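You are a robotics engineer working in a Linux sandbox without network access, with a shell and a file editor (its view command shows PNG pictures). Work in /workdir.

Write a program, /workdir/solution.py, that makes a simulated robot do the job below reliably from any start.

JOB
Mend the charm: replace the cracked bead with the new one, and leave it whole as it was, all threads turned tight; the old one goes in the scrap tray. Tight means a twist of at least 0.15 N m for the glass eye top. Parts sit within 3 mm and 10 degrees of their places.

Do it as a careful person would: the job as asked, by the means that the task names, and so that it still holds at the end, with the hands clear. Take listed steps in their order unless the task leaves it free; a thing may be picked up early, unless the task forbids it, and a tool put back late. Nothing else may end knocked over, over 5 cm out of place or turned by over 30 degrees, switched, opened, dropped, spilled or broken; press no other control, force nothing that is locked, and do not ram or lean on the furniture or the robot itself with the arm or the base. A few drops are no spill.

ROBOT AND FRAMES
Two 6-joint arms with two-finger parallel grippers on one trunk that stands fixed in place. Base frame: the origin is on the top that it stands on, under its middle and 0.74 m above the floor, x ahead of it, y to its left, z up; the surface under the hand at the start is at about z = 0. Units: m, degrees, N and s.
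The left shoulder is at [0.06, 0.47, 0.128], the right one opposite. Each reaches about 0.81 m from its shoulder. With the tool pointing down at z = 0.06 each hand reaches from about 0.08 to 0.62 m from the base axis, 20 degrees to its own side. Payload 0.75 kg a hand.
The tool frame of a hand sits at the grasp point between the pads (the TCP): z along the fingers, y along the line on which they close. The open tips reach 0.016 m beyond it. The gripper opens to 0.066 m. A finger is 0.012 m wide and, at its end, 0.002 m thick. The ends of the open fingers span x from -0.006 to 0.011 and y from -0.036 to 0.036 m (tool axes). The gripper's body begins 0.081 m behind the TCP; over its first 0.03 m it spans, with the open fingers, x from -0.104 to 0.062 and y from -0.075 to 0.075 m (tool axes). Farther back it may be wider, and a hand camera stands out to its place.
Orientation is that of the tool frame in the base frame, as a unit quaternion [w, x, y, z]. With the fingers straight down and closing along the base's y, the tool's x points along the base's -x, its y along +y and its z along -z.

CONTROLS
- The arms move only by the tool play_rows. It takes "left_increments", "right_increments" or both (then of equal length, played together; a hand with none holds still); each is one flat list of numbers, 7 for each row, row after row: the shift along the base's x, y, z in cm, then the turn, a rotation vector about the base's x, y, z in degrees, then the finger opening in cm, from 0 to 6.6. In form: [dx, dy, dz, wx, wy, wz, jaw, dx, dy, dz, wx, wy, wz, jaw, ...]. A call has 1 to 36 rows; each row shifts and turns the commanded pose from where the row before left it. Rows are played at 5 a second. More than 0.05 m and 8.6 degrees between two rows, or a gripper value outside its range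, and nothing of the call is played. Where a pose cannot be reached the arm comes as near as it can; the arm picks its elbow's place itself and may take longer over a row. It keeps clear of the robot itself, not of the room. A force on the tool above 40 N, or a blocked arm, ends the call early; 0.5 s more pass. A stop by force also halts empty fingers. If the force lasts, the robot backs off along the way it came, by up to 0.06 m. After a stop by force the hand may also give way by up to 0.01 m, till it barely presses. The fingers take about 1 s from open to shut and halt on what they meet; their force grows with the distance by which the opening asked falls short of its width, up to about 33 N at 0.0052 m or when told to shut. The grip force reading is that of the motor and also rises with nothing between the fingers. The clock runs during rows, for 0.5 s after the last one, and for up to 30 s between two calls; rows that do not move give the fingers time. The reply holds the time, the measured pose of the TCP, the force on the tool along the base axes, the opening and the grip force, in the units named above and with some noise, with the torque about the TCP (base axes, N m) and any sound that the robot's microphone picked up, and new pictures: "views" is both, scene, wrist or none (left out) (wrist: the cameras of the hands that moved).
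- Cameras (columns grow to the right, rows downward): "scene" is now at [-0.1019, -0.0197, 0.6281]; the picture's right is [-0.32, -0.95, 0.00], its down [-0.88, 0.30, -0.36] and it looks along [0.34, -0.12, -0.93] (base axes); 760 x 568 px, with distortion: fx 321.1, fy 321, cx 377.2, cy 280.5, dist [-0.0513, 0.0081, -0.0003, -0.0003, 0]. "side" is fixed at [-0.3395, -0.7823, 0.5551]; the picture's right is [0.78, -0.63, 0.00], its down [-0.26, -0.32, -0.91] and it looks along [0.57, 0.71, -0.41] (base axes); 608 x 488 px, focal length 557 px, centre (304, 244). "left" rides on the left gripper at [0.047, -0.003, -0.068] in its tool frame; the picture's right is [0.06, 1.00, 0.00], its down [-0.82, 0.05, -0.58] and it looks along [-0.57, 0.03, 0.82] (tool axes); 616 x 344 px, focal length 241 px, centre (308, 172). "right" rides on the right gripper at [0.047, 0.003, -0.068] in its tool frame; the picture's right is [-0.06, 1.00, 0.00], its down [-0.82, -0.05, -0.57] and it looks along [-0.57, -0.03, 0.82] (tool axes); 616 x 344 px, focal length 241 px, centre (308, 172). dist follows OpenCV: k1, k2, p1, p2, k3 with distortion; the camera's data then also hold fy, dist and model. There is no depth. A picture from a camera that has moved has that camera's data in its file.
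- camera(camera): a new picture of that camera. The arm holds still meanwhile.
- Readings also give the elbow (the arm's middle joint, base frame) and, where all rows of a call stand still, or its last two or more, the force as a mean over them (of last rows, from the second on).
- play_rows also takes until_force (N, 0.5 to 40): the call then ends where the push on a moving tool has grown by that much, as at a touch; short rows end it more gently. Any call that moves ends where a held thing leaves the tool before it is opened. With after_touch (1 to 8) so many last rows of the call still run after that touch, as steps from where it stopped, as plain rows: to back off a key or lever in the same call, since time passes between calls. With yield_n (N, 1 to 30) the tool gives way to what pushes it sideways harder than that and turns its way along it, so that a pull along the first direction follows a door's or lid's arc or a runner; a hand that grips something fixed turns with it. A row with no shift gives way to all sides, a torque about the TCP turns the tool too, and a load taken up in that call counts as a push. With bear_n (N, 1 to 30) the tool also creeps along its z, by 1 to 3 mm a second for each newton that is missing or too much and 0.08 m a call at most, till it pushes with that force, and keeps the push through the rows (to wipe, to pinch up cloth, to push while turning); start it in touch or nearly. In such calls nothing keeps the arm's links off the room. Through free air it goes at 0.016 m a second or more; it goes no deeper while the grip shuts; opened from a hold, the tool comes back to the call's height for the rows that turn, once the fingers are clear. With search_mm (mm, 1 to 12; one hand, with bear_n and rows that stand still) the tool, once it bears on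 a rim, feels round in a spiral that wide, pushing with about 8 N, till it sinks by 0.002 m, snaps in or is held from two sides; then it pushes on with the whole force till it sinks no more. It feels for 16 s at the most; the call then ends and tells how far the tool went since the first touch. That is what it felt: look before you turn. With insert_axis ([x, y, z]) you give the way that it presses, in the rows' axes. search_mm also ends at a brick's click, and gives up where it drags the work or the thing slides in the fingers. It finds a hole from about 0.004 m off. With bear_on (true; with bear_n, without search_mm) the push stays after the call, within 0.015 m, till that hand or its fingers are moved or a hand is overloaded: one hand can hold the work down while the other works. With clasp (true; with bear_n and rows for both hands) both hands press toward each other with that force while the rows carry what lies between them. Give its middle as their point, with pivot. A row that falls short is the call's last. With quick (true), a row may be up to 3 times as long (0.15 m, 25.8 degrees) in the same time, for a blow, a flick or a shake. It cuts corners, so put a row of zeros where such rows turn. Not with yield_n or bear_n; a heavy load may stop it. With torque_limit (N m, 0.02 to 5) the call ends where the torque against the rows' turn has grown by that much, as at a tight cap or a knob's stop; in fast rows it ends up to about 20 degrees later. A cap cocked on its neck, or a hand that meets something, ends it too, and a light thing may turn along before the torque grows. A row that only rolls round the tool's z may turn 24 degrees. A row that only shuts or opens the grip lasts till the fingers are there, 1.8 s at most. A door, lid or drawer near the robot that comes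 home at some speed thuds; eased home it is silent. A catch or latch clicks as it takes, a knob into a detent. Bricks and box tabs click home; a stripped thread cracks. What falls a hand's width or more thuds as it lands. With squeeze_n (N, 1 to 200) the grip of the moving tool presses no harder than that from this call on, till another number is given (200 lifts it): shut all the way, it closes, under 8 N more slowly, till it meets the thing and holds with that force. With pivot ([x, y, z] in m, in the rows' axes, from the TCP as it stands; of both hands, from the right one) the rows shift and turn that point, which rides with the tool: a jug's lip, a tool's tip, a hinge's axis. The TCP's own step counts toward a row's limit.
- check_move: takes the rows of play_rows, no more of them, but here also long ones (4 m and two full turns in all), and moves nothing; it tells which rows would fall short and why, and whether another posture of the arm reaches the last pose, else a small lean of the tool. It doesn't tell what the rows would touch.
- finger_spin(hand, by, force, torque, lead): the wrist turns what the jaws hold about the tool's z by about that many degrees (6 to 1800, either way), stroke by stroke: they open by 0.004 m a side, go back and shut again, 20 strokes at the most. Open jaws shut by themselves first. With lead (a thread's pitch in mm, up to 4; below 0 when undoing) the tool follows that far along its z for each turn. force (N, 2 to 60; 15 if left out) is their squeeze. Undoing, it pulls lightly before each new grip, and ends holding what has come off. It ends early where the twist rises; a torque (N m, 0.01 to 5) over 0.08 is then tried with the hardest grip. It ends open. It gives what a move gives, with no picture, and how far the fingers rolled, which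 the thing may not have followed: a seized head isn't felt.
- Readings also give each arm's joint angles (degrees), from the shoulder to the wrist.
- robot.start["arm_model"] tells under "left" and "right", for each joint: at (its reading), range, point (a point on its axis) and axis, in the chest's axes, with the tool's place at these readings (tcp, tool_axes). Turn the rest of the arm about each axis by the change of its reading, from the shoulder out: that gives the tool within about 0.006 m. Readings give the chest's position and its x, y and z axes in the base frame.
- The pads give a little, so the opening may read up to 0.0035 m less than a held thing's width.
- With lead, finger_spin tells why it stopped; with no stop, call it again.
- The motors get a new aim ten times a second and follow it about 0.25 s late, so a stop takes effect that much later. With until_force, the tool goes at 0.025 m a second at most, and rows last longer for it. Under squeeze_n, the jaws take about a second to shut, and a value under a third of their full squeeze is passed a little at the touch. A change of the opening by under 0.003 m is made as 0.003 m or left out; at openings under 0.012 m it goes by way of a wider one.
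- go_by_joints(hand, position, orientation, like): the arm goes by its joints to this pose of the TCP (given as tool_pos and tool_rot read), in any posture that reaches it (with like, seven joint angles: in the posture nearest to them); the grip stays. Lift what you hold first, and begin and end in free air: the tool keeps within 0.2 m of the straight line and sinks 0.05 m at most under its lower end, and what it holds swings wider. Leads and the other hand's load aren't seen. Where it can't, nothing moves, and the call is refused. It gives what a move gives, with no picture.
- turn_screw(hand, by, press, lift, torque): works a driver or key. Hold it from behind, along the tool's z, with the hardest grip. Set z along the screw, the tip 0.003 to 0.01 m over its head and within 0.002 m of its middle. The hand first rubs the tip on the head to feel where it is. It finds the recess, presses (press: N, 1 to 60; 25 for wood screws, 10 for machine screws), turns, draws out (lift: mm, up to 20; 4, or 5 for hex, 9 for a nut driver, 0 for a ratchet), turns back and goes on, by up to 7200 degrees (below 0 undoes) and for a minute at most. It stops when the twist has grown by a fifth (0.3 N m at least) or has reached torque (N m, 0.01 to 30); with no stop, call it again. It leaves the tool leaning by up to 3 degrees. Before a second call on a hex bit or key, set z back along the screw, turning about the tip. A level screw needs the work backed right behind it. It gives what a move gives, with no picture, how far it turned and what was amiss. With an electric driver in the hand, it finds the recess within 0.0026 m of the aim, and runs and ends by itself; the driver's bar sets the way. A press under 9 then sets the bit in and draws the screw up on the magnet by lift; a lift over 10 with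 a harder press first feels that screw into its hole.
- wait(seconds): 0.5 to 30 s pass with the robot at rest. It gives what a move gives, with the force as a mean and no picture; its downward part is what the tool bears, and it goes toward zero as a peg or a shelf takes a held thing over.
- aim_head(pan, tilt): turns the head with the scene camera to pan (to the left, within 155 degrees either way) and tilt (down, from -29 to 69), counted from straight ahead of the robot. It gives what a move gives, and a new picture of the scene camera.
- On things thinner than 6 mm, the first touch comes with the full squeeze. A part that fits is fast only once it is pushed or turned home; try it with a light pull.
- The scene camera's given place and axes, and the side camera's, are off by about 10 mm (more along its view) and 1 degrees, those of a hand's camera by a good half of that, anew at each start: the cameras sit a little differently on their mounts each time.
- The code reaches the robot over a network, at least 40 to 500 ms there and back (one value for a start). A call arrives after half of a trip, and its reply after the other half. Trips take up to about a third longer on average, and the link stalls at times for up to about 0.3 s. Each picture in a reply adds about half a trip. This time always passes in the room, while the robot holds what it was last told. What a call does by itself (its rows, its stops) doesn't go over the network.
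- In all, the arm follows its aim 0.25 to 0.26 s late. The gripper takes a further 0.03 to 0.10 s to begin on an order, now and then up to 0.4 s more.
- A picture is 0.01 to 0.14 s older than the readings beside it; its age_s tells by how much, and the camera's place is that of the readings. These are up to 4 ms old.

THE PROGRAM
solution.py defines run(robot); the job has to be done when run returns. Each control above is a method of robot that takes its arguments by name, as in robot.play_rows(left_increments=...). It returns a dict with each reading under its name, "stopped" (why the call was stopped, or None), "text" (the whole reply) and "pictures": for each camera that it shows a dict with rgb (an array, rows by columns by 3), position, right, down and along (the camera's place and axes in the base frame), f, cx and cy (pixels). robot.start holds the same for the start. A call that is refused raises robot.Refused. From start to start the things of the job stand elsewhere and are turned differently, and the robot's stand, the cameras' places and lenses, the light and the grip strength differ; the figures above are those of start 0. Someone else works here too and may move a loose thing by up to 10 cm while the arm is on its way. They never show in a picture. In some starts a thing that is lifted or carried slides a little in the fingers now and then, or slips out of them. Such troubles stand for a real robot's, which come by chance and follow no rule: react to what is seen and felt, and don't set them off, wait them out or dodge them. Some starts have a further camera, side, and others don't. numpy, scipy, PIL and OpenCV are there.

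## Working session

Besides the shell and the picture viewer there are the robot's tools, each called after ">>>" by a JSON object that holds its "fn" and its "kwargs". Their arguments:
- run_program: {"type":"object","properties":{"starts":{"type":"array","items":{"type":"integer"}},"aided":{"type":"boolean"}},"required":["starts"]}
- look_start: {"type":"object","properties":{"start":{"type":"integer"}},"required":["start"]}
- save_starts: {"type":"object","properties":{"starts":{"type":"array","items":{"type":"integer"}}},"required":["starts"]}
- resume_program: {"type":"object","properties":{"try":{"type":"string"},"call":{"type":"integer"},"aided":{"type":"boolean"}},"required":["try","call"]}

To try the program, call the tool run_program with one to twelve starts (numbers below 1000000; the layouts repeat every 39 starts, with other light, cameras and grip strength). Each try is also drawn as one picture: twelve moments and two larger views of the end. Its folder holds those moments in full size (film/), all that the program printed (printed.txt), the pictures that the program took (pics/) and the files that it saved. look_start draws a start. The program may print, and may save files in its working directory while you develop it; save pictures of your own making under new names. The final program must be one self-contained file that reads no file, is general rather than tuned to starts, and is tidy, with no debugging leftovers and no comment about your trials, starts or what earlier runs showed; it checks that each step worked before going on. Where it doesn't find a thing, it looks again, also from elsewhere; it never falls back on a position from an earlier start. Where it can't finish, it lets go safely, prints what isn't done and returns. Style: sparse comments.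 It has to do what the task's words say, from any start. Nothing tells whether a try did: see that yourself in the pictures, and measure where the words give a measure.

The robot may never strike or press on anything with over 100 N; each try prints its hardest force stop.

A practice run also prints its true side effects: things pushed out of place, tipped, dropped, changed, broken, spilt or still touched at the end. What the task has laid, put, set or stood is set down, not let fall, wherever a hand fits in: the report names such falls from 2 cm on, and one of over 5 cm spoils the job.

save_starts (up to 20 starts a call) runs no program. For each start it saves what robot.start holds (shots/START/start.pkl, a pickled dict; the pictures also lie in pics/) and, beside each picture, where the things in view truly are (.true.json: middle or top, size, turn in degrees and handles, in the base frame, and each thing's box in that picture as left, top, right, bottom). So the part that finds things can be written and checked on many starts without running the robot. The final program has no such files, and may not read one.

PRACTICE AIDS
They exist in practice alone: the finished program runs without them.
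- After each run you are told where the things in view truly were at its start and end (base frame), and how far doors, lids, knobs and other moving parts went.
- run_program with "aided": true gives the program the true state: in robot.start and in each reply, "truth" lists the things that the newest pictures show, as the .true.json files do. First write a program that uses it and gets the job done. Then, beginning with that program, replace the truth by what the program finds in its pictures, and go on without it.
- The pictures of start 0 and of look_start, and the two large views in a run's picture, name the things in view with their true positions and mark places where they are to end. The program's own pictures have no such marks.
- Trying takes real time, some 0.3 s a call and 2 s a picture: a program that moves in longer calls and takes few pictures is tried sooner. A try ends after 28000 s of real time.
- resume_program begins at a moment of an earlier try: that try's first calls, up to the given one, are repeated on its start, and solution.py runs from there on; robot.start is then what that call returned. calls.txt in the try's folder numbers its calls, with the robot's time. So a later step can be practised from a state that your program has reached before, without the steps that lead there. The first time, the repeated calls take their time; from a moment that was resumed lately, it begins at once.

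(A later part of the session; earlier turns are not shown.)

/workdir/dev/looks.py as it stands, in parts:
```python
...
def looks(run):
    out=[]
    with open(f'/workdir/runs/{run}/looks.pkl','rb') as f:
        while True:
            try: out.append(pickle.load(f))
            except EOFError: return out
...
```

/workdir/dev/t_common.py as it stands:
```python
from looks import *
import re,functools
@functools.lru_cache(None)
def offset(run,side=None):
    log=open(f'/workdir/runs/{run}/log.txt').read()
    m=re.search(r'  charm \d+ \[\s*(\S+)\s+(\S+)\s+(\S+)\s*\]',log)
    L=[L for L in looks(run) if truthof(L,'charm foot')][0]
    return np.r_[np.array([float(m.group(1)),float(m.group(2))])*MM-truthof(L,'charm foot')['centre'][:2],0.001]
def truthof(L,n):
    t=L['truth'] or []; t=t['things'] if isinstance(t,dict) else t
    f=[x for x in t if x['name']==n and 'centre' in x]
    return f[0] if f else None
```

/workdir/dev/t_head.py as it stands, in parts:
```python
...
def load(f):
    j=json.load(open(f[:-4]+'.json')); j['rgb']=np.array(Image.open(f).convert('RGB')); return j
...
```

>>> {"fn": "run_program", "kwargs": {"starts": [2,22,20,25,10,29,4,15,21,24,32,31], "aided": true}}

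```text
start 2: the program ran to its end; ended at 849 s after 544 calls; force stops 0; side effects: none; picture: runs/022_start2/film.png
truly, at the start (base frame, m): charm foot middle [0.195, 0.015, 0.074], turned -68.0 degrees; amethyst bead middle [0.195, 0.015, 0.044], turned -68.0 degrees; brass spacer middle [0.195, 0.015, 0.065], turned -68.0 degrees; new bead middle [-0.016, -0.124, 0.015], turned -46.0 degrees; white spacer middle [0.195, 0.015, 0.106], turned -68.0 degrees; carnelian bead middle [0.195, 0.015, 0.125], turned -68.0 degrees; glass eye top middle [0.195, 0.015, 0.167], turned -68.0 degrees; cracked bead middle [0.195, 0.015, 0.085], turned -68.0 degrees; scrap tray top [0.011, 0.16, 0.004], turned -80.0 degrees; leaflet middle [0.392, 0.151, 0.133], turned -87.0 degrees; bead peg board middle [0.08, -0.186, 0.011], turned -76.0 degrees; scrap tray middle [0.011, 0.16, 0.013], turned -80.0 degrees; sealed bead pot middle [0.46, 0.5, 0.039], turned -90.0 degrees
truly, at the end (base frame, m): charm foot middle [0.191, 0.024, 0.074], turned -68.0 degrees; amethyst bead middle [0.191, 0.024, 0.044], turned -68.0 degrees; brass spacer middle [0.191, 0.024, 0.065], turned -68.0 degrees; new bead middle [0.19, 0.024, 0.085], turned 86.0 degrees; white spacer middle [0.19, 0.025, 0.106], turned -68.0 degrees; carnelian bead middle [0.191, 0.024, 0.125], turned 19.0 degrees; glass eye top middle [0.191, 0.024, 0.167], turned -63.0 degrees; cracked bead middle [0.011, 0.161, 0.019], turned -125.0 degrees; scrap tray top [0.011, 0.16, 0.004], turned -80.0 degrees; sealed bead pot middle [0.46, 0.5, 0.039], turned -90.0 degrees; sealed bead pot middle [0.45, -0.49, 0.039], turned -90.0 degrees; sealed bead pot middle [0.47, -0.4, 0.039], turned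 -90.0 degrees; leaflet middle [0.392, 0.151, 0.133], turned -87.0 degrees; sealed bead pot middle [0.46, -0.74, 0.039], turned -90.0 degrees
END checked True troubles 0 clock 848.8 calls 544

start 22: the program ran to its end; ended at 927 s after 515 calls; force stops 0; side effects: none; picture: runs/022_start22/film.png
truly, at the start (base frame, m): charm foot middle [0.171, 0.017, 0.074], turned -48.0 degrees; amethyst bead middle [0.171, 0.017, 0.044], turned -48.0 degrees; brass spacer middle [0.171, 0.017, 0.065], turned -48.0 degrees; new bead middle [-0.037, -0.112, 0.015], turned -24.0 degrees; white spacer middle [0.171, 0.017, 0.106], turned -48.0 degrees; carnelian bead middle [0.171, 0.017, 0.125], turned -48.0 degrees; glass eye top middle [0.171, 0.017, 0.167], turned -48.0 degrees; cracked bead middle [0.171, 0.017, 0.085], turned -48.0 degrees; scrap tray top [0.242, 0.19, 0.004], turned -84.0 degrees; leaflet middle [0.467, -0.1, 0.133], turned -95.0 degrees; scrap tray middle [0.242, 0.19, 0.013], turned -84.0 degrees; bead peg board middle [0.065, -0.195, 0.011], turned -79.0 degrees; sealed bead pot middle [0.51, 0.45, 0.039], turned -90.0 degrees
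truly, at the end (base frame, m): charm foot middle [0.169, 0.021, 0.074], turned -34.0 degrees; amethyst bead middle [0.169, 0.021, 0.044], turned -35.0 degrees; brass spacer middle [0.169, 0.021, 0.065], turned -35.0 degrees; new bead middle [0.168, 0.021, 0.085], turned -47.0 degrees; white spacer middle [0.169, 0.021, 0.106], turned -28.0 degrees; carnelian bead middle [0.169, 0.021, 0.125], turned -28.0 degrees; glass eye top middle [0.169, 0.021, 0.167], turned -39.0 degrees; cracked bead middle [0.241, 0.187, 0.019], turned -15.0 degrees; scrap tray top [0.242, 0.19, 0.004], turned -84.0 degrees; sealed bead pot middle [0.51, 0.45, 0.039], turned -90.0 degrees; sealed bead pot middle [0.5, -0.54, 0.039], turned -90.0 degrees; sealed bead pot middle [0.52, -0.45, 0.039], turned -90.0 degrees; scrap tray middle [0.242, 0.19, 0.013], turned -84.0 degrees
T 246 the new bead has slipped out of the fingers
END checked True troubles 1 clock 926.5 calls 515

start 20: the program ran to its end; ended at 956 s after 501 calls; force stops 0; side effects: none; picture: runs/022_start20/film.png
truly, at the start (base frame, m): charm foot middle [0.147, -0.025, 0.074], turned -29.0 degrees; amethyst bead middle [0.147, -0.025, 0.044], turned -29.0 degrees; brass spacer middle [0.147, -0.025, 0.065], turned -29.0 degrees; new bead middle [0.196, -0.112, 0.016], turned -36.0 degrees; white spacer middle [0.147, -0.025, 0.106], turned -29.0 degrees; carnelian bead middle [0.147, -0.025, 0.125], turned -29.0 degrees; glass eye top middle [0.147, -0.025, 0.167], turned -29.0 degrees; cracked bead middle [0.147, -0.025, 0.085], turned -29.0 degrees; scrap tray top [0.136, 0.131, 0.004], turned -70.0 degrees; leaflet middle [0.427, 0.104, 0.133], turned -79.0 degrees; scrap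 tray middle [0.136, 0.131, 0.013], turned -70.0 degrees; bead peg board middle [0.163, -0.243, 0.011], turned -88.0 degrees
truly, at the end (base frame, m): charm foot middle [0.145, -0.033, 0.074], turned -24.0 degrees; amethyst bead middle [0.145, -0.034, 0.044], turned -24.0 degrees; brass spacer middle [0.145, -0.034, 0.065], turned -24.0 degrees; new bead middle [0.145, -0.033, 0.085], turned 123.0 degrees; white spacer middle [0.145, -0.034, 0.106], turned -27.0 degrees; carnelian bead middle [0.145, -0.034, 0.125], turned -121.0 degrees; glass eye top middle [0.145, -0.033, 0.167], turned -21.0 degrees; cracked bead middle [0.132, 0.136, 0.019], turned -25.0 degrees; scrap tray top [0.136, 0.131, 0.004], turned -70.0 degrees; sealed bead pot middle [0.5, -0.54, 0.039], turned -90.0 degrees; sealed bead pot middle [0.51, 0.45, 0.039], turned -90.0 degrees; sealed bead pot middle [0.52, -0.45, 0.039], turned -90.0 degrees; bead peg board middle [0.163, -0.243, 0.011], turned -88.0 degrees
T 311 the carnelian bead has moved
END checked True troubles 1 clock 955.7 calls 501

start 25: the program ran to its end; ended at 832 s after 545 calls; force stops 0; side effects: none; picture: runs/022_start25/film.png
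truly, at the start (base frame, m): charm foot middle [0.142, -0.022, 0.074], turned -126.0 degrees; amethyst bead middle [0.142, -0.022, 0.044], turned -126.0 degrees; brass spacer middle [0.142, -0.022, 0.065], turned -126.0 degrees; new bead middle [0.04, -0.095, 0.016], turned 140.0 degrees; white spacer middle [0.142, -0.022, 0.106], turned -126.0 degrees; carnelian bead middle [0.142, -0.022, 0.125], turned -126.0 degrees; glass eye top middle [0.142, -0.022, 0.167], turned -126.0 degrees; cracked bead middle [0.142, -0.022, 0.085], turned -126.0 degrees; scrap tray top [0.153, 0.203, 0.004], turned -125.0 degrees; leaflet middle [0.442, 0.084, 0.133], turned -95.0 degrees; scrap tray middle [0.153, 0.203, 0.013], turned -125.0 degrees; bead peg board middle [0.114, -0.213, 0.011], turned -63.0 degrees; sealed bead pot middle [0.51, 0.45, 0.039], turned -90.0 degrees
truly, at the end (base frame, m): charm foot middle [0.144, -0.028, 0.074], turned -120.0 degrees; amethyst bead middle [0.144, -0.028, 0.044], turned -120.0 degrees; brass spacer middle [0.144, -0.028, 0.065], turned -120.0 degrees; new bead middle [0.144, -0.027, 0.085], turned 41.0 degrees; white spacer middle [0.144, -0.027, 0.106], turned -117.0 degrees; carnelian bead middle [0.144, -0.027, 0.125], turned -129.0 degrees; glass eye top middle [0.144, -0.028, 0.167], turned -119.0 degrees; cracked bead middle [0.157, 0.211, 0.019], turned -111.0 degrees; scrap tray top [0.153, 0.203, 0.004], turned -125.0 degrees; sealed bead pot middle [0.51, 0.45, 0.039], turned -90.0 degrees; sealed bead pot middle [0.5, -0.54, 0.039], turned -90.0 degrees; sealed bead pot middle [0.52, -0.45, 0.039], turned -90.0 degrees; scrap tray middle [0.153, 0.203, 0.013], turned -125.0 degrees; bead peg board middle [0.114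, -0.213, 0.011], turned -63.0 degrees
END checked True troubles 0 clock 831.6 calls 545

start 10: the program ran to its end; ended at 785 s after 519 calls; force stops 0; side effects: none; picture: runs/022_start10/film.png
truly, at the start (base frame, m): charm foot middle [0.157, -0.001, 0.074], turned -77.0 degrees; amethyst bead middle [0.157, -0.001, 0.044], turned -77.0 degrees; brass spacer middle [0.157, -0.001, 0.065], turned -77.0 degrees; new bead middle [-0.079, -0.248, 0.027], turned 120.0 degrees; white spacer middle [0.157, -0.001, 0.106], turned -77.0 degrees; carnelian bead middle [0.157, -0.001, 0.125], turned -77.0 degrees; glass eye top middle [0.157, -0.001, 0.167], turned -77.0 degrees; cracked bead middle [0.157, -0.001, 0.085], turned -77.0 degrees; scrap tray top [0.027, 0.149, 0.004], turned -117.0 degrees; leaflet middle [0.418, 0.001, 0.133], turned -97.0 degrees; scrap tray middle [0.027, 0.149, 0.013], turned -117.0 degrees; sealed bead pot middle [0.46, 0.5, 0.039], turned -90.0 degrees; bead peg board middle [-0.019, -0.185, 0.011], turned -100.0 degrees
truly, at the end (base frame, m): charm foot middle [0.157, 0.008, 0.074], turned 87.0 degrees; amethyst bead middle [0.157, 0.008, 0.044], turned 86.0 degrees; brass spacer middle [0.157, 0.007, 0.065], turned 86.0 degrees; new bead middle [0.157, 0.007, 0.085], turned 80.0 degrees; white spacer middle [0.157, 0.008, 0.106], turned 84.0 degrees; carnelian bead middle [0.157, 0.007, 0.125], turned 82.0 degrees; glass eye top middle [0.157, 0.008, 0.167], turned 111.0 degrees; cracked bead middle [0.032, 0.152, 0.019], turned 65.0 degrees; scrap tray top [0.027, 0.149, 0.004], turned -117.0 degrees; sealed bead pot middle [0.45, -0.49, 0.039], turned -90.0 degrees; sealed bead pot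 middle [0.46, 0.5, 0.039], turned -90.0 degrees; sealed bead pot middle [0.47, -0.4, 0.039], turned -90.0 degrees; sealed bead pot middle [0.46, -0.74, 0.039], turned -90.0 degrees
T 149 the glass eye top has slipped out of the fingers
END checked True troubles 1 clock 785.1 calls 519

start 29: the program ran to its end; ended at 879 s after 528 calls; force stops 0; side effects: none; picture: runs/022_start29/film.png
truly, at the start (base frame, m): charm foot middle [0.257, -0.004, 0.074], turned -66.0 degrees; amethyst bead middle [0.257, -0.004, 0.044], turned -66.0 degrees; brass spacer middle [0.257, -0.004, 0.065], turned -66.0 degrees; new bead middle [0.237, -0.373, 0.015], turned 103.0 degrees; white spacer middle [0.257, -0.004, 0.106], turned -66.0 degrees; carnelian bead middle [0.257, -0.004, 0.125], turned -66.0 degrees; glass eye top middle [0.257, -0.004, 0.167], turned -66.0 degrees; cracked bead middle [0.257, -0.004, 0.085], turned -66.0 degrees; scrap tray top [0.088, 0.171, 0.004], turned -122.0 degrees; leaflet middle [0.447, -0.004, 0.133], turned -86.0 degrees; scrap tray middle [0.088, 0.171, 0.013], turned -122.0 degrees; bead peg board middle [0.114, -0.252, 0.011], turned -82.0 degrees; sealed bead pot middle [0.51, 0.45, 0.039], turned -90.0 degrees
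truly, at the end (base frame, m): charm foot middle [0.246, 0.018, 0.074], turned -62.0 degrees; amethyst bead middle [0.246, 0.018, 0.044], turned -62.0 degrees; brass spacer middle [0.246, 0.018, 0.065], turned -62.0 degrees; new bead middle [0.246, 0.018, 0.085], turned 142.0 degrees; white spacer middle [0.247, 0.017, 0.106], turned -61.0 degrees; carnelian bead middle [0.246, 0.017, 0.125], turned -175.0 degrees; glass eye top middle [0.246, 0.018, 0.167], turned -58.0 degrees; cracked bead middle [0.088, 0.173, 0.019], turned -80.0 degrees; scrap tray top [0.088, 0.171, 0.004], turned -122.0 degrees; sealed bead pot middle [0.51, 0.45, 0.039], turned -90.0 degrees; sealed bead pot middle [0.5, -0.54, 0.039], turned -90.0 degrees; sealed bead pot middle [0.52, -0.45, 0.039], turned -90.0 degrees; bead peg board middle [0.114, -0.252, 0.011], turned -82.0 degrees
END checked True troubles 0 clock 879.2 calls 528

start 4: the program ran to its end; ended at 80 s after 35 calls; force stops 0; side effects: none; picture: runs/022_start4/film.png
truly, at the start (base frame, m): charm foot middle [0.01, 0.169, 0.074], turned -114.0 degrees; amethyst bead middle [0.01, 0.169, 0.044], turned -114.0 degrees; brass spacer middle [0.01, 0.169, 0.065], turned -114.0 degrees; new bead middle [0.187, 0.049, 0.015], turned 128.0 degrees; white spacer middle [0.01, 0.169, 0.106], turned -114.0 degrees; carnelian bead middle [0.01, 0.169, 0.125], turned -114.0 degrees; glass eye top middle [0.01, 0.169, 0.167], turned -114.0 degrees; cracked bead middle [0.01, 0.169, 0.085], turned -114.0 degrees; scrap tray top [0.218, 0.174, 0.004], turned -58.0 degrees; sealed bead pot middle [0.51, 0.55, 0.039], turned -90.0 degrees; sealed bead pot middle [0.5, -0.44, 0.039], turned -90.0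 degrees; sealed bead pot middle [0.52, -0.35, 0.039], turned -90.0 degrees; leaflet middle [0.449, 0.147, 0.133], turned -101.0 degrees; scrap tray middle [0.218, 0.174, 0.013], turned -58.0 degrees
truly, at the end (base frame, m): charm foot middle [0.01, 0.169, 0.074], turned -114.0 degrees; amethyst bead middle [0.01, 0.169, 0.044], turned -114.0 degrees; brass spacer middle [0.01, 0.169, 0.065], turned -114.0 degrees; new bead middle [0.187, 0.049, 0.015], turned 128.0 degrees; white spacer middle [0.01, 0.169, 0.106], turned -114.0 degrees; carnelian bead middle [0.01, 0.169, 0.125], turned -114.0 degrees; glass eye top middle [0.01, 0.169, 0.167], turned -114.0 degrees; cracked bead middle [0.01, 0.169, 0.085], turned -114.0 degrees; scrap tray top [0.218, 0.174, 0.004], turned -58.0 degrees; sealed bead pot middle [0.5, -0.44, 0.039], turned -90.0 degrees; sealed bead pot middle [0.51, 0.55, 0.039], turned -90.0 degrees; sealed bead pot middle [0.52, -0.35, 0.039], turned -90.0 degrees; leaflet middle [0.449, 0.147, 0.133], turned -101.0 degrees; sealed bead pot middle [0.51, -0.69, 0.039], turned -90.0 degrees; scrap tray middle [0.218, 0.174, 0.013], turned -58.0 degrees
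T 19 the hand's camera does not find the charm
T 20 the hand's camera does not find the charm
T 21 the hand's camera does not find the charm
T 22 the hand's camera does not find the charm
T 23 the hand's camera does not find the charm
T 24 the hand's camera does not find the charm
T 25 the hand's camera does not find the charm
T 28 the hand's camera does not find the charm
T 32 the hand's camera does not find the charm
T 34 the hand's camera does not find the charm
T 35 the hand's camera does not find the charm
END checked False troubles 11 clock 79.7 calls 35

start 15: the program ran to its end; ended at 765 s after 537 calls; force stops 0; side effects: none; picture: runs/022_start15/film.png
truly, at the start (base frame, m): charm foot middle [0.296, 0.08, 0.074], turned -87.0 degrees; amethyst bead middle [0.296, 0.08, 0.044], turned -87.0 degrees; brass spacer middle [0.296, 0.08, 0.065], turned -87.0 degrees; new bead middle [0.137, -0.17, 0.027], turned -105.0 degrees; white spacer middle [0.296, 0.08, 0.106], turned -87.0 degrees; carnelian bead middle [0.296, 0.08, 0.125], turned -87.0 degrees; glass eye top middle [0.296, 0.08, 0.167], turned -87.0 degrees; cracked bead middle [0.296, 0.08, 0.085], turned -87.0 degrees; scrap tray top [0.161, 0.065, 0.004], turned -65.0 degrees; scrap tray middle [0.161, 0.065, 0.013], turned -65.0 degrees; sealed bead pot middle [0.52, -0.5, 0.039], turned -90.0 degrees; sealed bead pot middle [0.5, -0.59, 0.039], turned -90.0 degrees; sealed bead pot middle [0.51, 0.4, 0.039], turned -90.0 degrees; leaflet middle [0.463, -0.109, 0.133], turned -88.0 degrees; bead peg board middle [0.142, -0.241, 0.011], turned -86.0 degrees
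truly, at the end (base frame, m): charm foot middle [0.293, 0.087, 0.074], turned -88.0 degrees; amethyst bead middle [0.293, 0.087, 0.044], turned -88.0 degrees; brass spacer middle [0.293, 0.087, 0.065], turned -88.0 degrees; new bead middle [0.293, 0.087, 0.085], turned -128.0 degrees; white spacer middle [0.293, 0.087, 0.106], turned -90.0 degrees; carnelian bead middle [0.293, 0.087, 0.125], turned -80.0 degrees; glass eye top middle [0.293, 0.087, 0.167], turned -80.0 degrees; cracked bead middle [0.158, 0.066, 0.019], turned -106.0 degrees; scrap tray top [0.161, 0.065, 0.004], turned -65.0 degrees; sealed bead pot middle [0.52, -0.5, 0.039], turned -90.0 degrees; sealed bead pot middle [0.51, 0.4, 0.039], turned -90.0 degrees; sealed bead pot middle [0.5, -0.59, 0.039], turned -90.0 degrees; bead peg board middle [0.142, -0.241, 0.011], turned -86.0 degrees
END checked True troubles 0 clock 765.1 calls 537

start 21: the program ran to its end; ended at 817 s after 497 calls; force stops 0; side effects: none; picture: runs/022_start21/film.png
truly, at the start (base frame, m): charm foot middle [0.101, 0.123, 0.074], turned -95.0 degrees; amethyst bead middle [0.101, 0.123, 0.044], turned -95.0 degrees; brass spacer middle [0.101, 0.123, 0.065], turned -95.0 degrees; new bead middle [0.222, -0.257, 0.015], turned 119.0 degrees; white spacer middle [0.101, 0.123, 0.106], turned -95.0 degrees; carnelian bead middle [0.101, 0.123, 0.125], turned -95.0 degrees; glass eye top middle [0.101, 0.123, 0.167], turned -95.0 degrees; cracked bead middle [0.101, 0.123, 0.085], turned -95.0 degrees; scrap tray top [0.101, 0.258, 0.004], turned -104.0 degrees; sealed bead pot middle [0.51, 0.55, 0.039], turned -90.0 degrees; sealed bead pot middle [0.5, -0.44, 0.039], turned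 -90.0 degrees; sealed bead pot middle [0.52, -0.35, 0.039], turned -90.0 degrees; sealed bead pot middle [0.51, -0.69, 0.039], turned -90.0 degrees; scrap tray middle [0.101, 0.258, 0.013], turned -104.0 degrees
truly, at the end (base frame, m): charm foot middle [0.101, 0.124, 0.074], turned -93.0 degrees; amethyst bead middle [0.101, 0.124, 0.044], turned -94.0 degrees; brass spacer middle [0.101, 0.124, 0.065], turned -94.0 degrees; new bead middle [0.101, 0.124, 0.085], turned 116.0 degrees; white spacer middle [0.102, 0.124, 0.106], turned -96.0 degrees; carnelian bead middle [0.101, 0.124, 0.125], turned -103.0 degrees; glass eye top middle [0.101, 0.124, 0.167], turned -83.0 degrees; cracked bead middle [0.101, 0.263, 0.019], turned -83.0 degrees; scrap tray top [0.101, 0.258, 0.004], turned -104.0 degrees; sealed bead pot middle [0.5, -0.44, 0.039], turned -90.0 degrees; sealed bead pot middle [0.51, 0.55, 0.039], turned -90.0 degrees; sealed bead pot middle [0.52, -0.35, 0.039], turned -90.0 degrees; scrap tray middle [0.101, 0.258, 0.013], turned -104.0 degrees; sealed bead pot middle [0.51, -0.69, 0.039], turned -90.0 degrees
END checked True troubles 0 clock 817.1 calls 497

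start 24: the program ran to its end; ended at 1170 s after 624 calls; force stops 0; side effects: none; picture: runs/022_start24/film.png
truly, at the start (base frame, m): charm foot middle [0.247, -0.202, 0.074], turned -86.0 degrees; amethyst bead middle [0.247, -0.202, 0.044], turned -86.0 degrees; brass spacer middle [0.247, -0.202, 0.065], turned -86.0 degrees; new bead middle [0.154, 0.049, 0.015], turned -95.0 degrees; white spacer middle [0.247, -0.202, 0.106], turned -86.0 degrees; carnelian bead middle [0.247, -0.202, 0.125], turned -86.0 degrees; glass eye top middle [0.247, -0.202, 0.167], turned -86.0 degrees; cracked bead middle [0.247, -0.202, 0.085], turned -86.0 degrees; scrap tray top [0.112, 0.243, 0.004], turned -81.0 degrees; sealed bead pot middle [0.46, 0.5, 0.039], turned -90.0 degrees; sealed bead pot middle [0.47, -0.4, 0.039], turned -90.0 degrees; sealed bead pot middle [0.45, -0.49, 0.039], turned -90.0 degrees; scrap tray middle [0.112, 0.243, 0.013], turned -81.0 degrees; leaflet middle [0.349, 0.109, 0.133], turned -105.0 degrees
truly, at the end (base frame, m): charm foot middle [0.245, -0.205, 0.074], turned -86.0 degrees; amethyst bead middle [0.245, -0.205, 0.044], turned -86.0 degrees; brass spacer middle [0.245, -0.205, 0.065], turned -86.0 degrees; new bead middle [0.244, -0.205, 0.085], turned -168.0 degrees; white spacer middle [0.244, -0.205, 0.106], turned -80.0 degrees; carnelian bead middle [0.244, -0.205, 0.125], turned -97.0 degrees; glass eye top middle [0.245, -0.205, 0.167], turned -80.0 degrees; cracked bead middle [0.108, 0.243, 0.019], turned 21.0 degrees; scrap tray top [0.112, 0.243, 0.004], turned -81.0 degrees; sealed bead pot middle [0.45, -0.49, 0.039], turned -90.0 degrees; sealed bead pot middle [0.46,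 0.5, 0.039], turned -90.0 degrees; sealed bead pot middle [0.486, -0.4, 0.039], turned -91.0 degrees; scrap tray middle [0.112, 0.243, 0.013], turned -81.0 degrees; sealed bead pot middle [0.46, -0.74, 0.039], turned -90.0 degrees; leaflet middle [0.349, 0.109, 0.133], turned -105.0 degrees
T 266 the new bead is not where it was
T 325 the white spacer has moved
T 377 the carnelian bead has turned in the fingers
T 397 the carnelian bead has moved
T 407 the carnelian bead has moved
T 416 the carnelian bead has moved
T 425 the carnelian bead has moved
T 434 the carnelian bead has moved
T 443 the carnelian bead has moved
T 453 the carnelian bead has moved
END checked True troubles 10 clock 1169.4 calls 624

start 32: the program ran to its end; ended at 817 s after 556 calls; force stops 0; side effects: none; picture: runs/022_start32/film.png
truly, at the start (base frame, m): charm foot middle [0.247, 0.099, 0.074], turned -45.0 degrees; amethyst bead middle [0.247, 0.099, 0.044], turned -45.0 degrees; brass spacer middle [0.247, 0.099, 0.065], turned -45.0 degrees; new bead middle [0.217, -0.206, 0.027], turned -117.0 degrees; white spacer middle [0.247, 0.099, 0.106], turned -45.0 degrees; carnelian bead middle [0.247, 0.099, 0.125], turned -45.0 degrees; glass eye top middle [0.247, 0.099, 0.167], turned -45.0 degrees; cracked bead middle [0.247, 0.099, 0.085], turned -45.0 degrees; scrap tray top [0.043, 0.154, 0.004], turned -64.0 degrees; sealed bead pot middle [0.5, -0.44, 0.039], turned -90.0 degrees; sealed bead pot middle [0.52, -0.35, 0.039], turned -90.0 degrees; leaflet middle [0.44, 0.075, 0.133], turned -91.0 degrees; sealed bead pot middle [0.51, -0.69, 0.039], turned -90.0 degrees
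truly, at the end (base frame, m): charm foot middle [0.243, 0.107, 0.074], turned -42.0 degrees; amethyst bead middle [0.243, 0.107, 0.044], turned -42.0 degrees; brass spacer middle [0.243, 0.107, 0.065], turned -42.0 degrees; new bead middle [0.243, 0.107, 0.085], turned 132.0 degrees; white spacer middle [0.244, 0.107, 0.106], turned -45.0 degrees; carnelian bead middle [0.243, 0.108, 0.125], turned -45.0 degrees; glass eye top middle [0.243, 0.107, 0.167], turned -36.0 degrees; cracked bead middle [0.049, 0.15, 0.019], turned -60.0 degrees; scrap tray top [0.043, 0.154, 0.004], turned -64.0 degrees; sealed bead pot middle [0.5, -0.44, 0.039], turned -90.0 degrees; sealed bead pot middle [0.51, 0.55, 0.039], turned -90.0 degrees; sealed bead pot middle [0.52, -0.35, 0.039], turned -90.0 degrees; sealed bead pot middle [0.51, -0.69, 0.039], turned -90.0 degrees
END checked True troubles 0 clock 816.6 calls 556

start 31: the program ran to its end; ended at 952 s after 523 calls; force stops 0; side effects: none; picture: runs/022_start31/film.png
truly, at the start (base frame, m): charm foot middle [0.136, -0.029, 0.074], turned 129.0 degrees; amethyst bead middle [0.136, -0.029, 0.044], turned 129.0 degrees; brass spacer middle [0.136, -0.029, 0.065], turned 129.0 degrees; new bead middle [-0.014, 0.13, 0.015], turned 53.0 degrees; white spacer middle [0.136, -0.029, 0.106], turned 129.0 degrees; carnelian bead middle [0.136, -0.029, 0.125], turned 129.0 degrees; glass eye top middle [0.136, -0.029, 0.167], turned 129.0 degrees; cracked bead middle [0.136, -0.029, 0.085], turned 129.0 degrees; scrap tray top [0.006, -0.208, 0.004], turned 129.0 degrees
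truly, at the end (base frame, m): charm foot middle [0.137, -0.039, 0.074], turned 130.0 degrees; amethyst bead middle [0.137, -0.04, 0.044], turned 130.0 degrees; brass spacer middle [0.137, -0.04, 0.065], turned 130.0 degrees; new bead middle [0.136, -0.039, 0.085], turned -14.0 degrees; white spacer middle [0.136, -0.039, 0.106], turned 132.0 degrees; carnelian bead middle [0.136, -0.039, 0.125], turned 38.0 degrees; glass eye top middle [0.137, -0.039, 0.167], turned 136.0 degrees; cracked bead middle [0.009, -0.21, 0.019], turned 150.0 degrees; scrap tray top [0.006, -0.208, 0.004], turned 129.0 degrees
T 338 the carnelian bead has slipped out of the fingers
END checked True troubles 1 clock 951.6 calls 523
```

```bash
cd /workdir; echo ==4; cut -c1-170 runs/022_start4/log.txt | head -30; echo ==10; grep -n "turned\|  top\|lift\|== call\|placed\|TROUB\|stop" runs/022_start10/log.txt | cut -c1-190 | head -64
```

```text
==4
== call 6 clock 4.90 [('new ', 'table')]
leaflet [ 0.5  0.1 -0. ] 1.74
board [ 0.2 -0.1  0. ] 0.95
tray [217.5 175.    0. ] 122.11 1.00
charm [0.  0.2 0. ] 0.91
== call 7 clock 6.20 [('new ', 'table')]
joints [ 0.2  1.4 -1.7 -0.1  2.7 -1.5] [  3.5 163.5   0. ] 1.30
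joints [ 0.2  1.6 -1.9 -0.   2.7 -1.6] [  3.5 163.    0. ] 1.14
leaflet [ 0.5  0.1 -0. ] 1.80
board [ 0.2 -0.1  0. ] 0.94
tray [213.8 173.7   0. ] 122.11 1.00
charm [0.  0.2 0. ] 0.90
== call 19 clock 32.30 [('new ', 'table')]
TROUBLE the hand's camera does not find the charm at call 19
== call 19 clock 32.30 [('new ', 'table')]
tray [213.8 173.7   0. ] 122.11 1.00
charm [0.  0.2 0. ] 0.90
== call 20 clock 34.50 [('new ', 'table')]
TROUBLE the hand's camera does not find the charm at call 20
== call 20 clock 34.50 [('new ', 'table')]
tray [213.8 173.7   0. ] 122.11 1.00
charm [0.  0.2 0. ] 0.90
== call 21 clock 36.00 [('new ', 'table')]
TROUBLE the hand's camera does not find the charm at call 21
== call 21 clock 36.00 [('new ', 'table')]
tray [213.8 173.7   0. ] 122.11 1.00
charm [0.  0.2 0. ] 0.90
== call 22 clock 37.60 [('new ', 'table')]
TROUBLE the hand's camera does not find the charm at call 22
== call 22 clock 37.60 [('new ', 'table')]
==10
1:== call 6 clock 10.60 [('new ', 'table')]
6:== call 8 clock 12.90 [('new ', 'table')]
13:== call 20 clock 41.70 [('new ', 'table')]
16:== call 30 clock 63.30 [('new ', 'table')]
19:== call 32 clock 70.30 [('new ', 'table')]
22:  top -0.43 104.92 0.73
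24:  top -1.37 104.18 0.93
26:  top -0.93 104.25 0.92
27:  turned False -97.46 [-0.2 -2.9 26.6] [ 0.2 -3.4 26.7] [ 7.  7. -2.] TRUE rel [  0.    0.  167.5] tilt 0.0 yaw 108 | foot z 0.5 tilt 0.0 yaw -77
29:  top -0.56 108.91 0.92
30:  turned False -97.28 [ 0.4 -4.3 15. ] [-0.2  3.5 17.3] [-1. -4. -6.] TRUE rel [  0.    0.  167.5] tilt 0.0 yaw -72 | foot z 0.5 tilt 0.0 yaw -77
32:  top -0.29 109.47 0.93
33:  turned False -97.42 [-1.   2.4 14. ] [-0.3  0.2 16.8] [22. -2. -4.] TRUE rel [  0.    0.  168.5] tilt 0.0 yaw 108 | foot z 0.5 tilt 0.0 yaw -77
35:  top 0.28 109.60 0.92
36:  turned False -97.33 [-1.2  3.  14.7] [-1.1  4.6 15.8] [-23. -16.  -3.] TRUE rel [  0.    0.  168.5] tilt 0.0 yaw -72 | foot z 0.5 tilt 0.0 yaw -77
38:  top 0.72 -70.58 0.93
39:  turned False -97.37 [ 0.5 -0.5 13.1] [-0.4  0.2 12.8] [-53. -16.  -1.] TRUE rel [  0.    0.  168.5] tilt 0.0 yaw 108 | foot z 0.5 tilt 0.0 yaw -76
41:  top 1.07 109.35 0.93
42:  turned False -97.49 [ 0.6 -4.8 14. ] [-1.1  3.1 15.8] [-29. -12.  -5.] TRUE rel [  0.    0.  169.5] tilt 0.0 yaw -72 | foot z 0.5 tilt 0.0 yaw -76
44:  top 1.43 -71.03 0.92
45:  turned False -97.63 [ 0.1 -0.5 15.7] [-0.6  2.9 15.5] [ 4. -6. -2.] TRUE rel [  0.    0.  169.5] tilt 0.0 yaw 108 | foot z 0.5 tilt 0.0 yaw -76
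47:  top 1.95 109.22 0.94
48:  turned False -97.55 [ 0.8 -1.6 14.9] [-0.1 -1.1 14.9] [-2. -7. -2.] TRUE rel [  0.    0.  170.5] tilt 0.0 yaw -72 | foot z 0.5 tilt 0.0 yaw -76
50:  top 2.27 109.29 0.95
51:  turned False -97.16 [ 0.1  1.2 13. ] [ 0.3  1.  17.4] [-16.   1.   1.] TRUE rel [  0.   -1.  170.5] tilt 0.0 yaw 108 | foot z 0.5 tilt 0.0 yaw -76
53:  top 2.54 -70.70 0.94
54:  turned False -97.71 [ 0.9 -5.5 17.7] [ 0.4  0.4 14.9] [-45. -11.  -3.] TRUE rel [  0.    0.  170.5] tilt 0.0 yaw -72 | foot z 0.5 tilt 0.0 yaw -76
56:  top 3.19 109.42 0.94
57:  turned False -97.50 [-0.4 -0.7 17.1] [-0.9  0.  17.2] [10.  4. -2.] TRUE rel [  0.    0.  171.5] tilt 0.0 yaw 108 | foot z 0.5 tilt 0.0 yaw -75
59:  top 3.44 109.11 0.93
60:  turned False -97.35 [ 0.1 -0.6 14.5] [ 0.9  1.4 15.3] [-15. -13.  -2.] TRUE rel [  0.   -1.  171.5] tilt 0.0 yaw -72 | foot z 0.5 tilt 0.0 yaw -75
62:  top 3.92 -70.42 0.93
63:  turned False -97.23 [ 0.5 -5.9 17.3] [-0.2 -0.6 16.5] [-29.  -5. -11.] TRUE rel [  0.   -1.  171.5] tilt 0.0 yaw 109 | foot z 0.5 tilt 0.0 yaw -75
65:lift 1.31 [np.float64(0.8757062146892656), np.float64(0.903954802259887)] [-2.1  4.6 -2.4] TRUE rel [ -1.    0.  183.5] tilt 1.0 yaw 109 | foot z 0.5 tilt 0.0 yaw -75
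66:   !! call 148 play_rows stopped in row 4 (left hand): the held thing left the tool; the commanded pose is now the measured one []
67:stop stopped in row 4 (left hand): the held thing left the tool; the commanded pose is now the measured o
68:TROUBLE the glass eye top has slipped out of the fingers at call 149
69:== call 151 clock 241.60 [('new ', 'table'), ('glas', 'table')]
71:== call 153 clock 246.40 [('new ', 'table')]
74:  top 2.38 109.67 0.88
76:  top 3.14 109.54 0.91
78:  top 4.13 109.45 0.93
79:  turned False -94.98 [-2.5  4.  24. ] [ 1.  -0.2 15.9] [-13.   4. -41.] TRUE rel [  0.    0.  171.5] tilt 0.0 yaw -89 | foot z 0.5 tilt 0.0 yaw 85
81:lift 1.06 [np.float64(0.9179487179487179), np.float64(0.9222797927461139)] [-0.1  4.3  0.3] TRUE rel [  3.   -3.  183.5] tilt 0.0 yaw -86 | foot z 0.5 tilt 0.0 yaw 88
82:== call 170 clock 271.30 [('new ', 'table'), ('glas', 'hand')]
87:== call 181 clock 288.10 [('new ', 'table'), ('glas', 'table')]
94:== call 191 clock 303.50 [('new ', 'table'), ('carn', 'hand'), ('glas', 'table')]
99:== call 202 clock 319.00 [('new ', 'table'), ('carn', 'table'), ('glas', 'table')]
106:== call 212 clock 335.70 [('new ', 'table'), ('whit', 'hand'), ('carn', 'table'), ('glas', 'table')]
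111:== call 221 clock 349.40 [('new ', 'table'), ('whit', 'table'), ('carn', 'table'), ('glas', 'table')]
118:== call 232 clock 370.50 [('crac', 'hand'), ('new ', 'table'), ('whit', 'table'), ('carn', 'table'), ('glas', 'table')]
123:== call 244 clock 388.60 [('crac', 'tray'), ('new ', 'table'), ('whit', 'table'), ('carn', 'table'), ('glas', 'table')]
133:== call 259 clock 414.60 [('crac', 'tray'), ('new ', 'hand'), ('whit', 'table'), ('carn', 'table'), ('glas', 'table')]
153:== call 287 clock 449.70 [('crac', 'tray'), ('whit', 'table'), ('carn', 'table'), ('glas', 'table')]
160:== call 301 clock 474.60 [('crac', 'tray'), ('whit', 'hand'), ('carn', 'table'), ('glas', 'table')]
188:== call 333 clock 511.30 [('crac', 'tray'), ('carn', 'table'), ('glas', 'table')]
195:== call 345 clock 528.20 [('crac', 'tray'), ('carn', 'hand'), ('glas', 'table')]
211:== call 370 clock 555.60 [('crac', 'tray'), ('glas', 'table')]
218:== call 383 clock 573.90 [('crac', 'tray'), ('glas', 'hand')]
234:placed 139.19 104.25 57.49 TRUE rel [  0.    0.  171.5] tilt 0.0 yaw 139 | foot z 0.5 tilt 0.0 yaw 88
235:  turned False 116.61 [ 0.7 -2.1 14.4] [-0.2 -0.7 10.5] [60.  3.  0.] TRUE rel [  0.    0.  171.5] tilt 0.0 yaw 80 | foot z 0.5 tilt 0.0 yaw 88
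236:== call 402 clock 596.30 [('crac', 'tray')]
238:  top 3.10 80.21 0.87
239:  turned False 97.25 [-0.8  1.5 23.1] [-1.8  1.1 24.8] [-24.  -1.   1.] TRUE rel [  0.    0.  171.5] tilt 0.0 yaw -87 | foot z 0.5 tilt 0.0 yaw 88
```

```bash
cd /workdir; sed -n '/== call 2[45][0-9]/,/== call 46/p' runs/022_start24/log.txt | cut -c1-175 | grep -v "  charm\|arrive" | head -120; python3 - <<'E'
import sys; sys.path.insert(0,'dev')
from t_common import *
last=None
for L in looks('022_start24'):
    t=L['truth']; t=t['things'] if isinstance(t,dict) else t
    p=[x['centre'] for x in t if x['name']=='sealed bead pot' and 'centre' in x and abs(x['centre'][1]+0.4)<0.03]
    if p and p!=last: print(L['n'],p); last=p
    if p: ln=L['n']
print(ln)
E
```

```text
== call 241 clock 449.10 [('crac', 'hand'), ('new ', 'table'), ('whit', 'table'), ('carn', 'table'), ('glas', 'table')]
  held cracked bead [ 2.7 -0.1  5.9] [10.  -0.3] 0.84 30.10
tray [113.8 255.    0. ] 91.72 0.99
set down cracked bead False -1.38 [-0.6  0.   5.7]
  see cracked bead 3 1.30 [112.4 253.2  18.4] [-0.   0.2  1. ] 10.31 ([0.108, 0.243, 0.019], 21.0, 0)
== call 253 clock 471.90 [('crac', 'tray'), ('new ', 'table'), ('whit', 'table'), ('carn', 'table'), ('glas', 'table')]
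   spot new bead [148.7  54.2  14.5] -2.90
   spot new bead [148.7  54.3  14. ] -2.90
  see new bead 1 0 ([0.154, 0.049, 0.015], -95.0, 0)
   spot new bead [148.9  55.1  14.5] -2.93
   spot new bead [148.9  55.3  14. ] -2.93
  see new bead 1 0 ([0.154, 0.049, 0.015], -95.0, 0)
   spot new bead [147.4  55.8  14.5] -2.93
   spot new bead [147.5  55.7  14. ] -2.93
  see new bead 1 0 ([0.154, 0.049, 0.015], -95.0, 0)
  see new bead 2 1.24 [149.8  54.9   8.2] [ 0. -0.  1.] 0.00 ([0.154, 0.049, 0.015], -95.0, 0)
   spot new bead [148.9  54.6  14.5] -2.73
   spot new bead [149.   54.8  14. ] -2.74
  see new bead 1 0 ([0.154, 0.049, 0.015], -95.0, 0)
TROUBLE the new bead is not where it was at call 266
== call 267 clock 509.60 [('crac', 'tray'), ('new ', 'table'), ('whit', 'table'), ('carn', 'table'), ('glas', 'table')]
   spot new bead [148.8  54.6  14.5] -2.85
   spot new bead [148.8  54.7  14. ] -2.86
  see new bead 1 0 ([0.154, 0.049, 0.015], -95.0, 0)
   spot new bead [148.9  52.9  14.5] -2.93
   spot new bead [148.9  53.   14. ] -2.93
  see new bead 1 0 ([0.154, 0.049, 0.015], -95.0, 0)
   spot new bead [146.9  55.9  14.5] -2.92
   spot new bead [147.1  55.8  14. ] -2.93
  see new bead 1 0 ([0.154, 0.049, 0.015], -95.0, 0)
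   spot new bead [151.   55.2  14.5] -2.90
  see new bead 2 1.25 [149.4  55.6   7.7] [-0.  0.  1.] 0.00 ([0.154, 0.049, 0.015], -95.0, 0)
   spot new bead [148.8  54.6  14.5] -2.76
  see new bead 2 1.41 [149.7  57.8   6.6] [-0. -0.  1.] 0.00 ([0.154, 0.049, 0.015], -95.0, 0)
bore 0 0 (array([-0.,  0.,  1.]), np.float64(1.7665323666115702))
grasp new bead right 0.03 0.00
  see new bead 3 1.44 [149.7  57.    7.4] [0. 0. 1.] 0.00 ([0.154, 0.049, 0.015], -95.0, 0)
  see new bead 3 1.28 [149.3  56.4   9.2] [0. 0. 1.] 0.00 ([0.154, 0.049, 0.015], -95.0, 0)
cracks new bead [0. 0.]
grip new bead 29.40 [ 1.   4.7 -0.6]
  held new bead [1.7 0.1 7.8] [-0.1 -0.1] 1.00 29.40
== call 286 clock 548.70 [('crac', 'tray'), ('new ', 'hand'), ('whit', 'table'), ('carn', 'table'), ('glas', 'table')]
  held new bead [1.9 0.1 7.5] [-0.3  0.1] 0.94 29.40
  held new bead [3.2 0.  6.1] [-1.6 -0.1] 0.82 29.40
  miss [ 1.8 -0.   1.5] TRUE rel [ -1.   -1.  165.5] tilt 0.0 yaw -166 | foot z 0.5 tilt 0.0 yaw -85
  held new bead [1.9 0.1 7.5] [-0.4  0.2] 0.94 29.40
  miss [-2.6  0.3  2.7] TRUE rel [  2.   -1.  165.5] tilt 2.0 yaw -167 | foot z 0.5 tilt 0.0 yaw -85
  held new bead [1.9 0.1 7.5] [-0.4  0.1] 0.82 29.40
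  miss [ 1.4 -0.3 -0.1] TRUE rel [ -2.   -1.  168.5] tilt 1.0 yaw -166 | foot z 0.5 tilt 0.0 yaw -85
  held new bead [1.9 0.1 7.4] [-0.3  0.1] 0.80 29.40
  miss [-0.4  0.1 -0.2] TRUE rel [  0.   -1.  168.5] tilt 0.0 yaw -166 | foot z 0.5 tilt 0.0 yaw -85
lowered [ 0.6  0.2 -9. ] [ 0.5 -0.3  1.5]
set down new bead False -2.54 [-0.6 -1.6  6.9]
TRUE rel [ 0.  -1.  85.5] tilt 0.0 yaw -167 | foot z 0.5 tilt 0.0 yaw -85
on rod? new bead 0.82
== call 318 clock 597.40 [('crac', 'tray'), ('whit', 'table'), ('carn', 'table'), ('glas', 'table')]
  see white spacer 3 1.32 [ 359.  -359.     6.5] [0. 0. 1.] 0.21 ([0.354, -0.366, 0.006], -95.0, 0)
grasp white spacer right 0.02 0.00
   spot white spacer [ 416.6 -357.8   12. ] -2.22
  see white spacer 2 1.16 [ 417.5 -358.1    7.6] [ 0. -0.  1.] 0.10 ([0.413, -0.366, 0.006], -89.0, 0)
TROUBLE the white spacer has moved at call 325
== call 326 clock 611.00 [('crac', 'tray'), ('whit', 'table'), ('carn', 'table'), ('glas', 'table')]
  see white spacer 3 1.38 [ 416.9 -358.9    6.6] [ 0. -0.  1.] 0.26 ([0.413, -0.366, 0.006], -89.0, 0)
grasp white spacer right 0.03 0.00
  see white spacer 3 1.31 [ 417.4 -358.7    6.7] [ 0. -0.  1.] 0.20 ([0.413, -0.366, 0.006], -89.0, 0)
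  see white spacer 3 1.20 [ 417.8 -358.4    6. ] [0. 0. 1.] 0.28 ([0.413, -0.366, 0.006], -89.0, 0)
grip white spacer 22.40 [-0.3 -0.2  1.1]
  held white spacer [ 1.8  0.  13.1] [0.  0.3] 0.81 22.40
== call 336 clock 627.70 [('crac', 'tray'), ('whit', 'hand'), ('carn', 'table'), ('glas', 'table')]
  held white spacer [ 2.3 -0.2 12.3] [0.  0.3] 0.56 22.40
  held white spacer [ 2.7 -0.1 11.7] [0.  0.3] 0.63 22.40
  miss [ 1.2 -0.   0.2] TRUE rel [ -2.   -1.  157.5] tilt 1.0 yaw -79 | foot z 0.5 tilt 0.0 yaw -85
  held white spacer [ 2.6 -0.1 11.7] [0.  0.3] 0.64 22.40
  miss [ 0.1 -0.4  0.2] TRUE rel [ -1.    0.  157.5] tilt 1.0 yaw -79 | foot z 0.5 tilt 0.0 yaw -85
lowered [ 0.4  0.4 -9.5] [0.9 0.6 1.6]
set down white spacer False 0.16 [ 0.9 -0.7  6.1]
TRUE rel [ -1.    0.  105.5] tilt 0.0 yaw -79 | foot z 0.5 tilt 0.0 yaw -85
on rod? white spacer 0.60
== call 360 clock 662.70 [('crac', 'tray'), ('carn', 'table'), ('glas', 'table')]
  see carnelian bead 3 1.30 [ 361.6 -177.3    9.5] [-0. -0.  1.] 0.32 ([0.359, -0.188, 0.013], -157.0, 0)
grasp carnelian bead right 1.06 10.00
  see carnelian bead 3 1.41 [ 360.8 -178.7    8.9] [-0.  0.  1.] 0.16 ([0.359, -0.188, 0.013], -157.0, 0)
  see carnelian bead 3 1.36 [ 361.3 -178.6   10.9] [ 0. -0.  1.] 0.07 ([0.359, -0.188, 0.013], -157.0, 0)
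grip carnelian bead 22.40 [1.7 1.2 0.6]
  held carnelian bead [ 2.  -0.  14.3] [10.1 -0. ] 0.92 22.40
== call 374 clock 687.50 [('crac', 'tray'), ('carn', 'hand'), ('glas', 'table')]
  held carnelian bead [ 4.8 -0.6  9.6] [26.7 10.9] 0.87 22.40
TROUBLE the carnelian bead has turned in the fingers at call 377
== call 378 clock 696.40 [('crac', 'tray'), ('carn', 'hand'), ('glas', 'table')]
park carnelian bead right [ 366.  -186.4   19.2] 30.18 0.08
  held carnelian bead [ 4.4 -0.6 10.1] [26.7 10.9] 0.82 22.40
set down carnelian bead False 3.43 [-1.4 -1.9  6.4]
  see carnelian bead 3 1.32 [ 358.4 -171.1   10.4] [ 0. -0.  1.] 0.56 ([0.357, -0.181, 0.013], -141.0, 0)
== call 389 clock 714.50 [('crac', 'tray'), ('carn', 'table'), ('glas', 'table')]
  see carnelian bead 3 1.26 [ 359.8 -170.3    9.5] [-0. -0.  1.] 0.34 ([0.357, -0.181, 0.013], -141.0, 0)
grasp carnelian bead right 1.27 10.00
  see carnelian bead 3 1.39 [ 358.8 -171.6    8.9] [-0.  0.  1.] 0.05 ([0.357, -0.181, 0.013], -141.0, 0)
  see carnelian bead 1 0 ([0.357, -0.181, 0.013], -141.0, 0)
TROUBLE the carnelian bead has moved at call 397
== call 398 clock 735.40 [('crac', 'tray'), ('carn', 'table'), ('glas', 'table')]
  see carnelian bead 3 1.28 [ 360.  -169.9    8.1] [-0. -0.  1.] 0.16 ([0.357, -0.181, 0.013], -141.0, 0)
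grasp carnelian bead right 1.28 10.00
  see carnelian bead 3 1.41 [ 358.7 -171.9    8.8] [ 0. -0.  1.] 0.03 ([0.357, -0.181, 0.013], -141.0, 0)
  see carnelian bead 1 0 ([0.357, -0.181, 0.013], -141.0, 0)
TROUBLE the carnelian bead has moved at call 407
== call 408 clock 757.50 [('crac', 'tray'), ('carn', 'table'), ('glas', 'table')]
  see carnelian bead 3 1.29 [ 359.9 -169.7    7.9] [-0. -0.  1.] 0.22 ([0.357, -0.181, 0.013], -141.0, 0)
grasp carnelian bead right 1.30 10.00
  see carnelian bead 3 1.40 [ 358.6 -171.8    8.6] [ 0. -0.  1.] 0.03 ([0.357, -0.181, 0.013], -141.0, 0)
  see carnelian bead 1 0 ([0.357, -0.181, 0.013], -141.0, 0)
TROUBLE the carnelian bead has moved at call 416
== call 417 clock 778.90 [('crac', 'tray'), ('carn', 'table'), ('glas', 'table')]
  see carnelian bead 3 1.28 [ 360.2 -169.5    7.8] [-0. -0.  1.] 0.15 ([0.357, -0.181, 0.013], -141.0, 0)
grasp carnelian bead right 1.29 10.00
  see carnelian bead 3 1.41 [ 358.8 -171.7    8.7] [-0.  0.  1.] 0.02 ([0.357, -0.181, 0.013], -141.0, 0)
  see carnelian bead 1 0 ([0.357, -0.181, 0.013], -141.0, 0)
TROUBLE the carnelian bead has moved at call 425
== call 426 clock 800.40 [('crac', 'tray'), ('carn', 'table'), ('glas', 'table')]
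  see carnelian bead 3 1.28 [ 360.2 -169.9    7.9] [-0. -0.  1.] 0.16 ([0.357, -0.181, 0.013], -141.0, 0)
grasp carnelian bead right 1.28 10.00
35 [[0.47, -0.4, 0.039]]
332 [[0.485, -0.4, 0.039]]
336 [[0.486, -0.4, 0.039]]
623
```

```bash
cd /workdir; python3 - <<'E'
import json,glob,collections
c=collections.Counter()
for f in glob.glob('shots/*/pics/*scene.true.json')+glob.glob('shots/*/*/*side.true.json'):
    t=json.load(open(f)); t=t['things'] if isinstance(t,dict) else t
    for x in t:
        if 'centre' in x and x['name'] not in ('charm foot','amethyst bead','brass spacer','new bead','white spacer','carnelian bead','glass eye top','cracked bead','scrap tray','leaflet','bead peg board'):
            c[(x['name'],tuple(x['centre']),tuple(x['size']))]+=1
for k in sorted(c): print(k,c[k])
E
python3 dev/looks.py 2 022_start24:330-333 022_start24:396-397 022_start24:289-291
```

```text
('sealed bead pot', (0.45, -0.59, 0.039), (0.062, 0.062, 0.078)) 2
('sealed bead pot', (0.45, -0.54, 0.039), (0.062, 0.062, 0.078)) 4
('sealed bead pot', (0.45, -0.49, 0.039), (0.062, 0.062, 0.078)) 6
('sealed bead pot', (0.46, -0.74, 0.039), (0.062, 0.062, 0.078)) 4
('sealed bead pot', (0.46, 0.4, 0.039), (0.062, 0.062, 0.078)) 10
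('sealed bead pot', (0.46, 0.45, 0.039), (0.062, 0.062, 0.078)) 4
('sealed bead pot', (0.46, 0.5, 0.039), (0.062, 0.062, 0.078)) 10
('sealed bead pot', (0.47, -0.5, 0.039), (0.062, 0.062, 0.078)) 6
('sealed bead pot', (0.47, -0.45, 0.039), (0.062, 0.062, 0.078)) 4
('sealed bead pot', (0.47, -0.4, 0.039), (0.062, 0.062, 0.078)) 6
('sealed bead pot', (0.5, -0.59, 0.039), (0.062, 0.062, 0.078)) 2
('sealed bead pot', (0.5, -0.54, 0.039), (0.062, 0.062, 0.078)) 2
('sealed bead pot', (0.5, -0.49, 0.039), (0.062, 0.062, 0.078)) 2
('sealed bead pot', (0.5, -0.44, 0.039), (0.062, 0.062, 0.078)) 8
('sealed bead pot', (0.51, -0.69, 0.039), (0.062, 0.062, 0.078)) 6
('sealed bead pot', (0.51, 0.4, 0.039), (0.062, 0.062, 0.078)) 2
('sealed bead pot', (0.51, 0.45, 0.039), (0.062, 0.062, 0.078)) 18
('sealed bead pot', (0.51, 0.55, 0.039), (0.062, 0.062, 0.078)) 6
('sealed bead pot', (0.52, -0.5, 0.039), (0.062, 0.062, 0.078)) 2
('sealed bead pot', (0.52, -0.45, 0.039), (0.062, 0.062, 0.078)) 4
('sealed bead pot', (0.52, -0.4, 0.039), (0.062, 0.062, 0.078)) 2
('sealed bead pot', (0.52, -0.35, 0.039), (0.062, 0.062, 0.078)) 8
4
```

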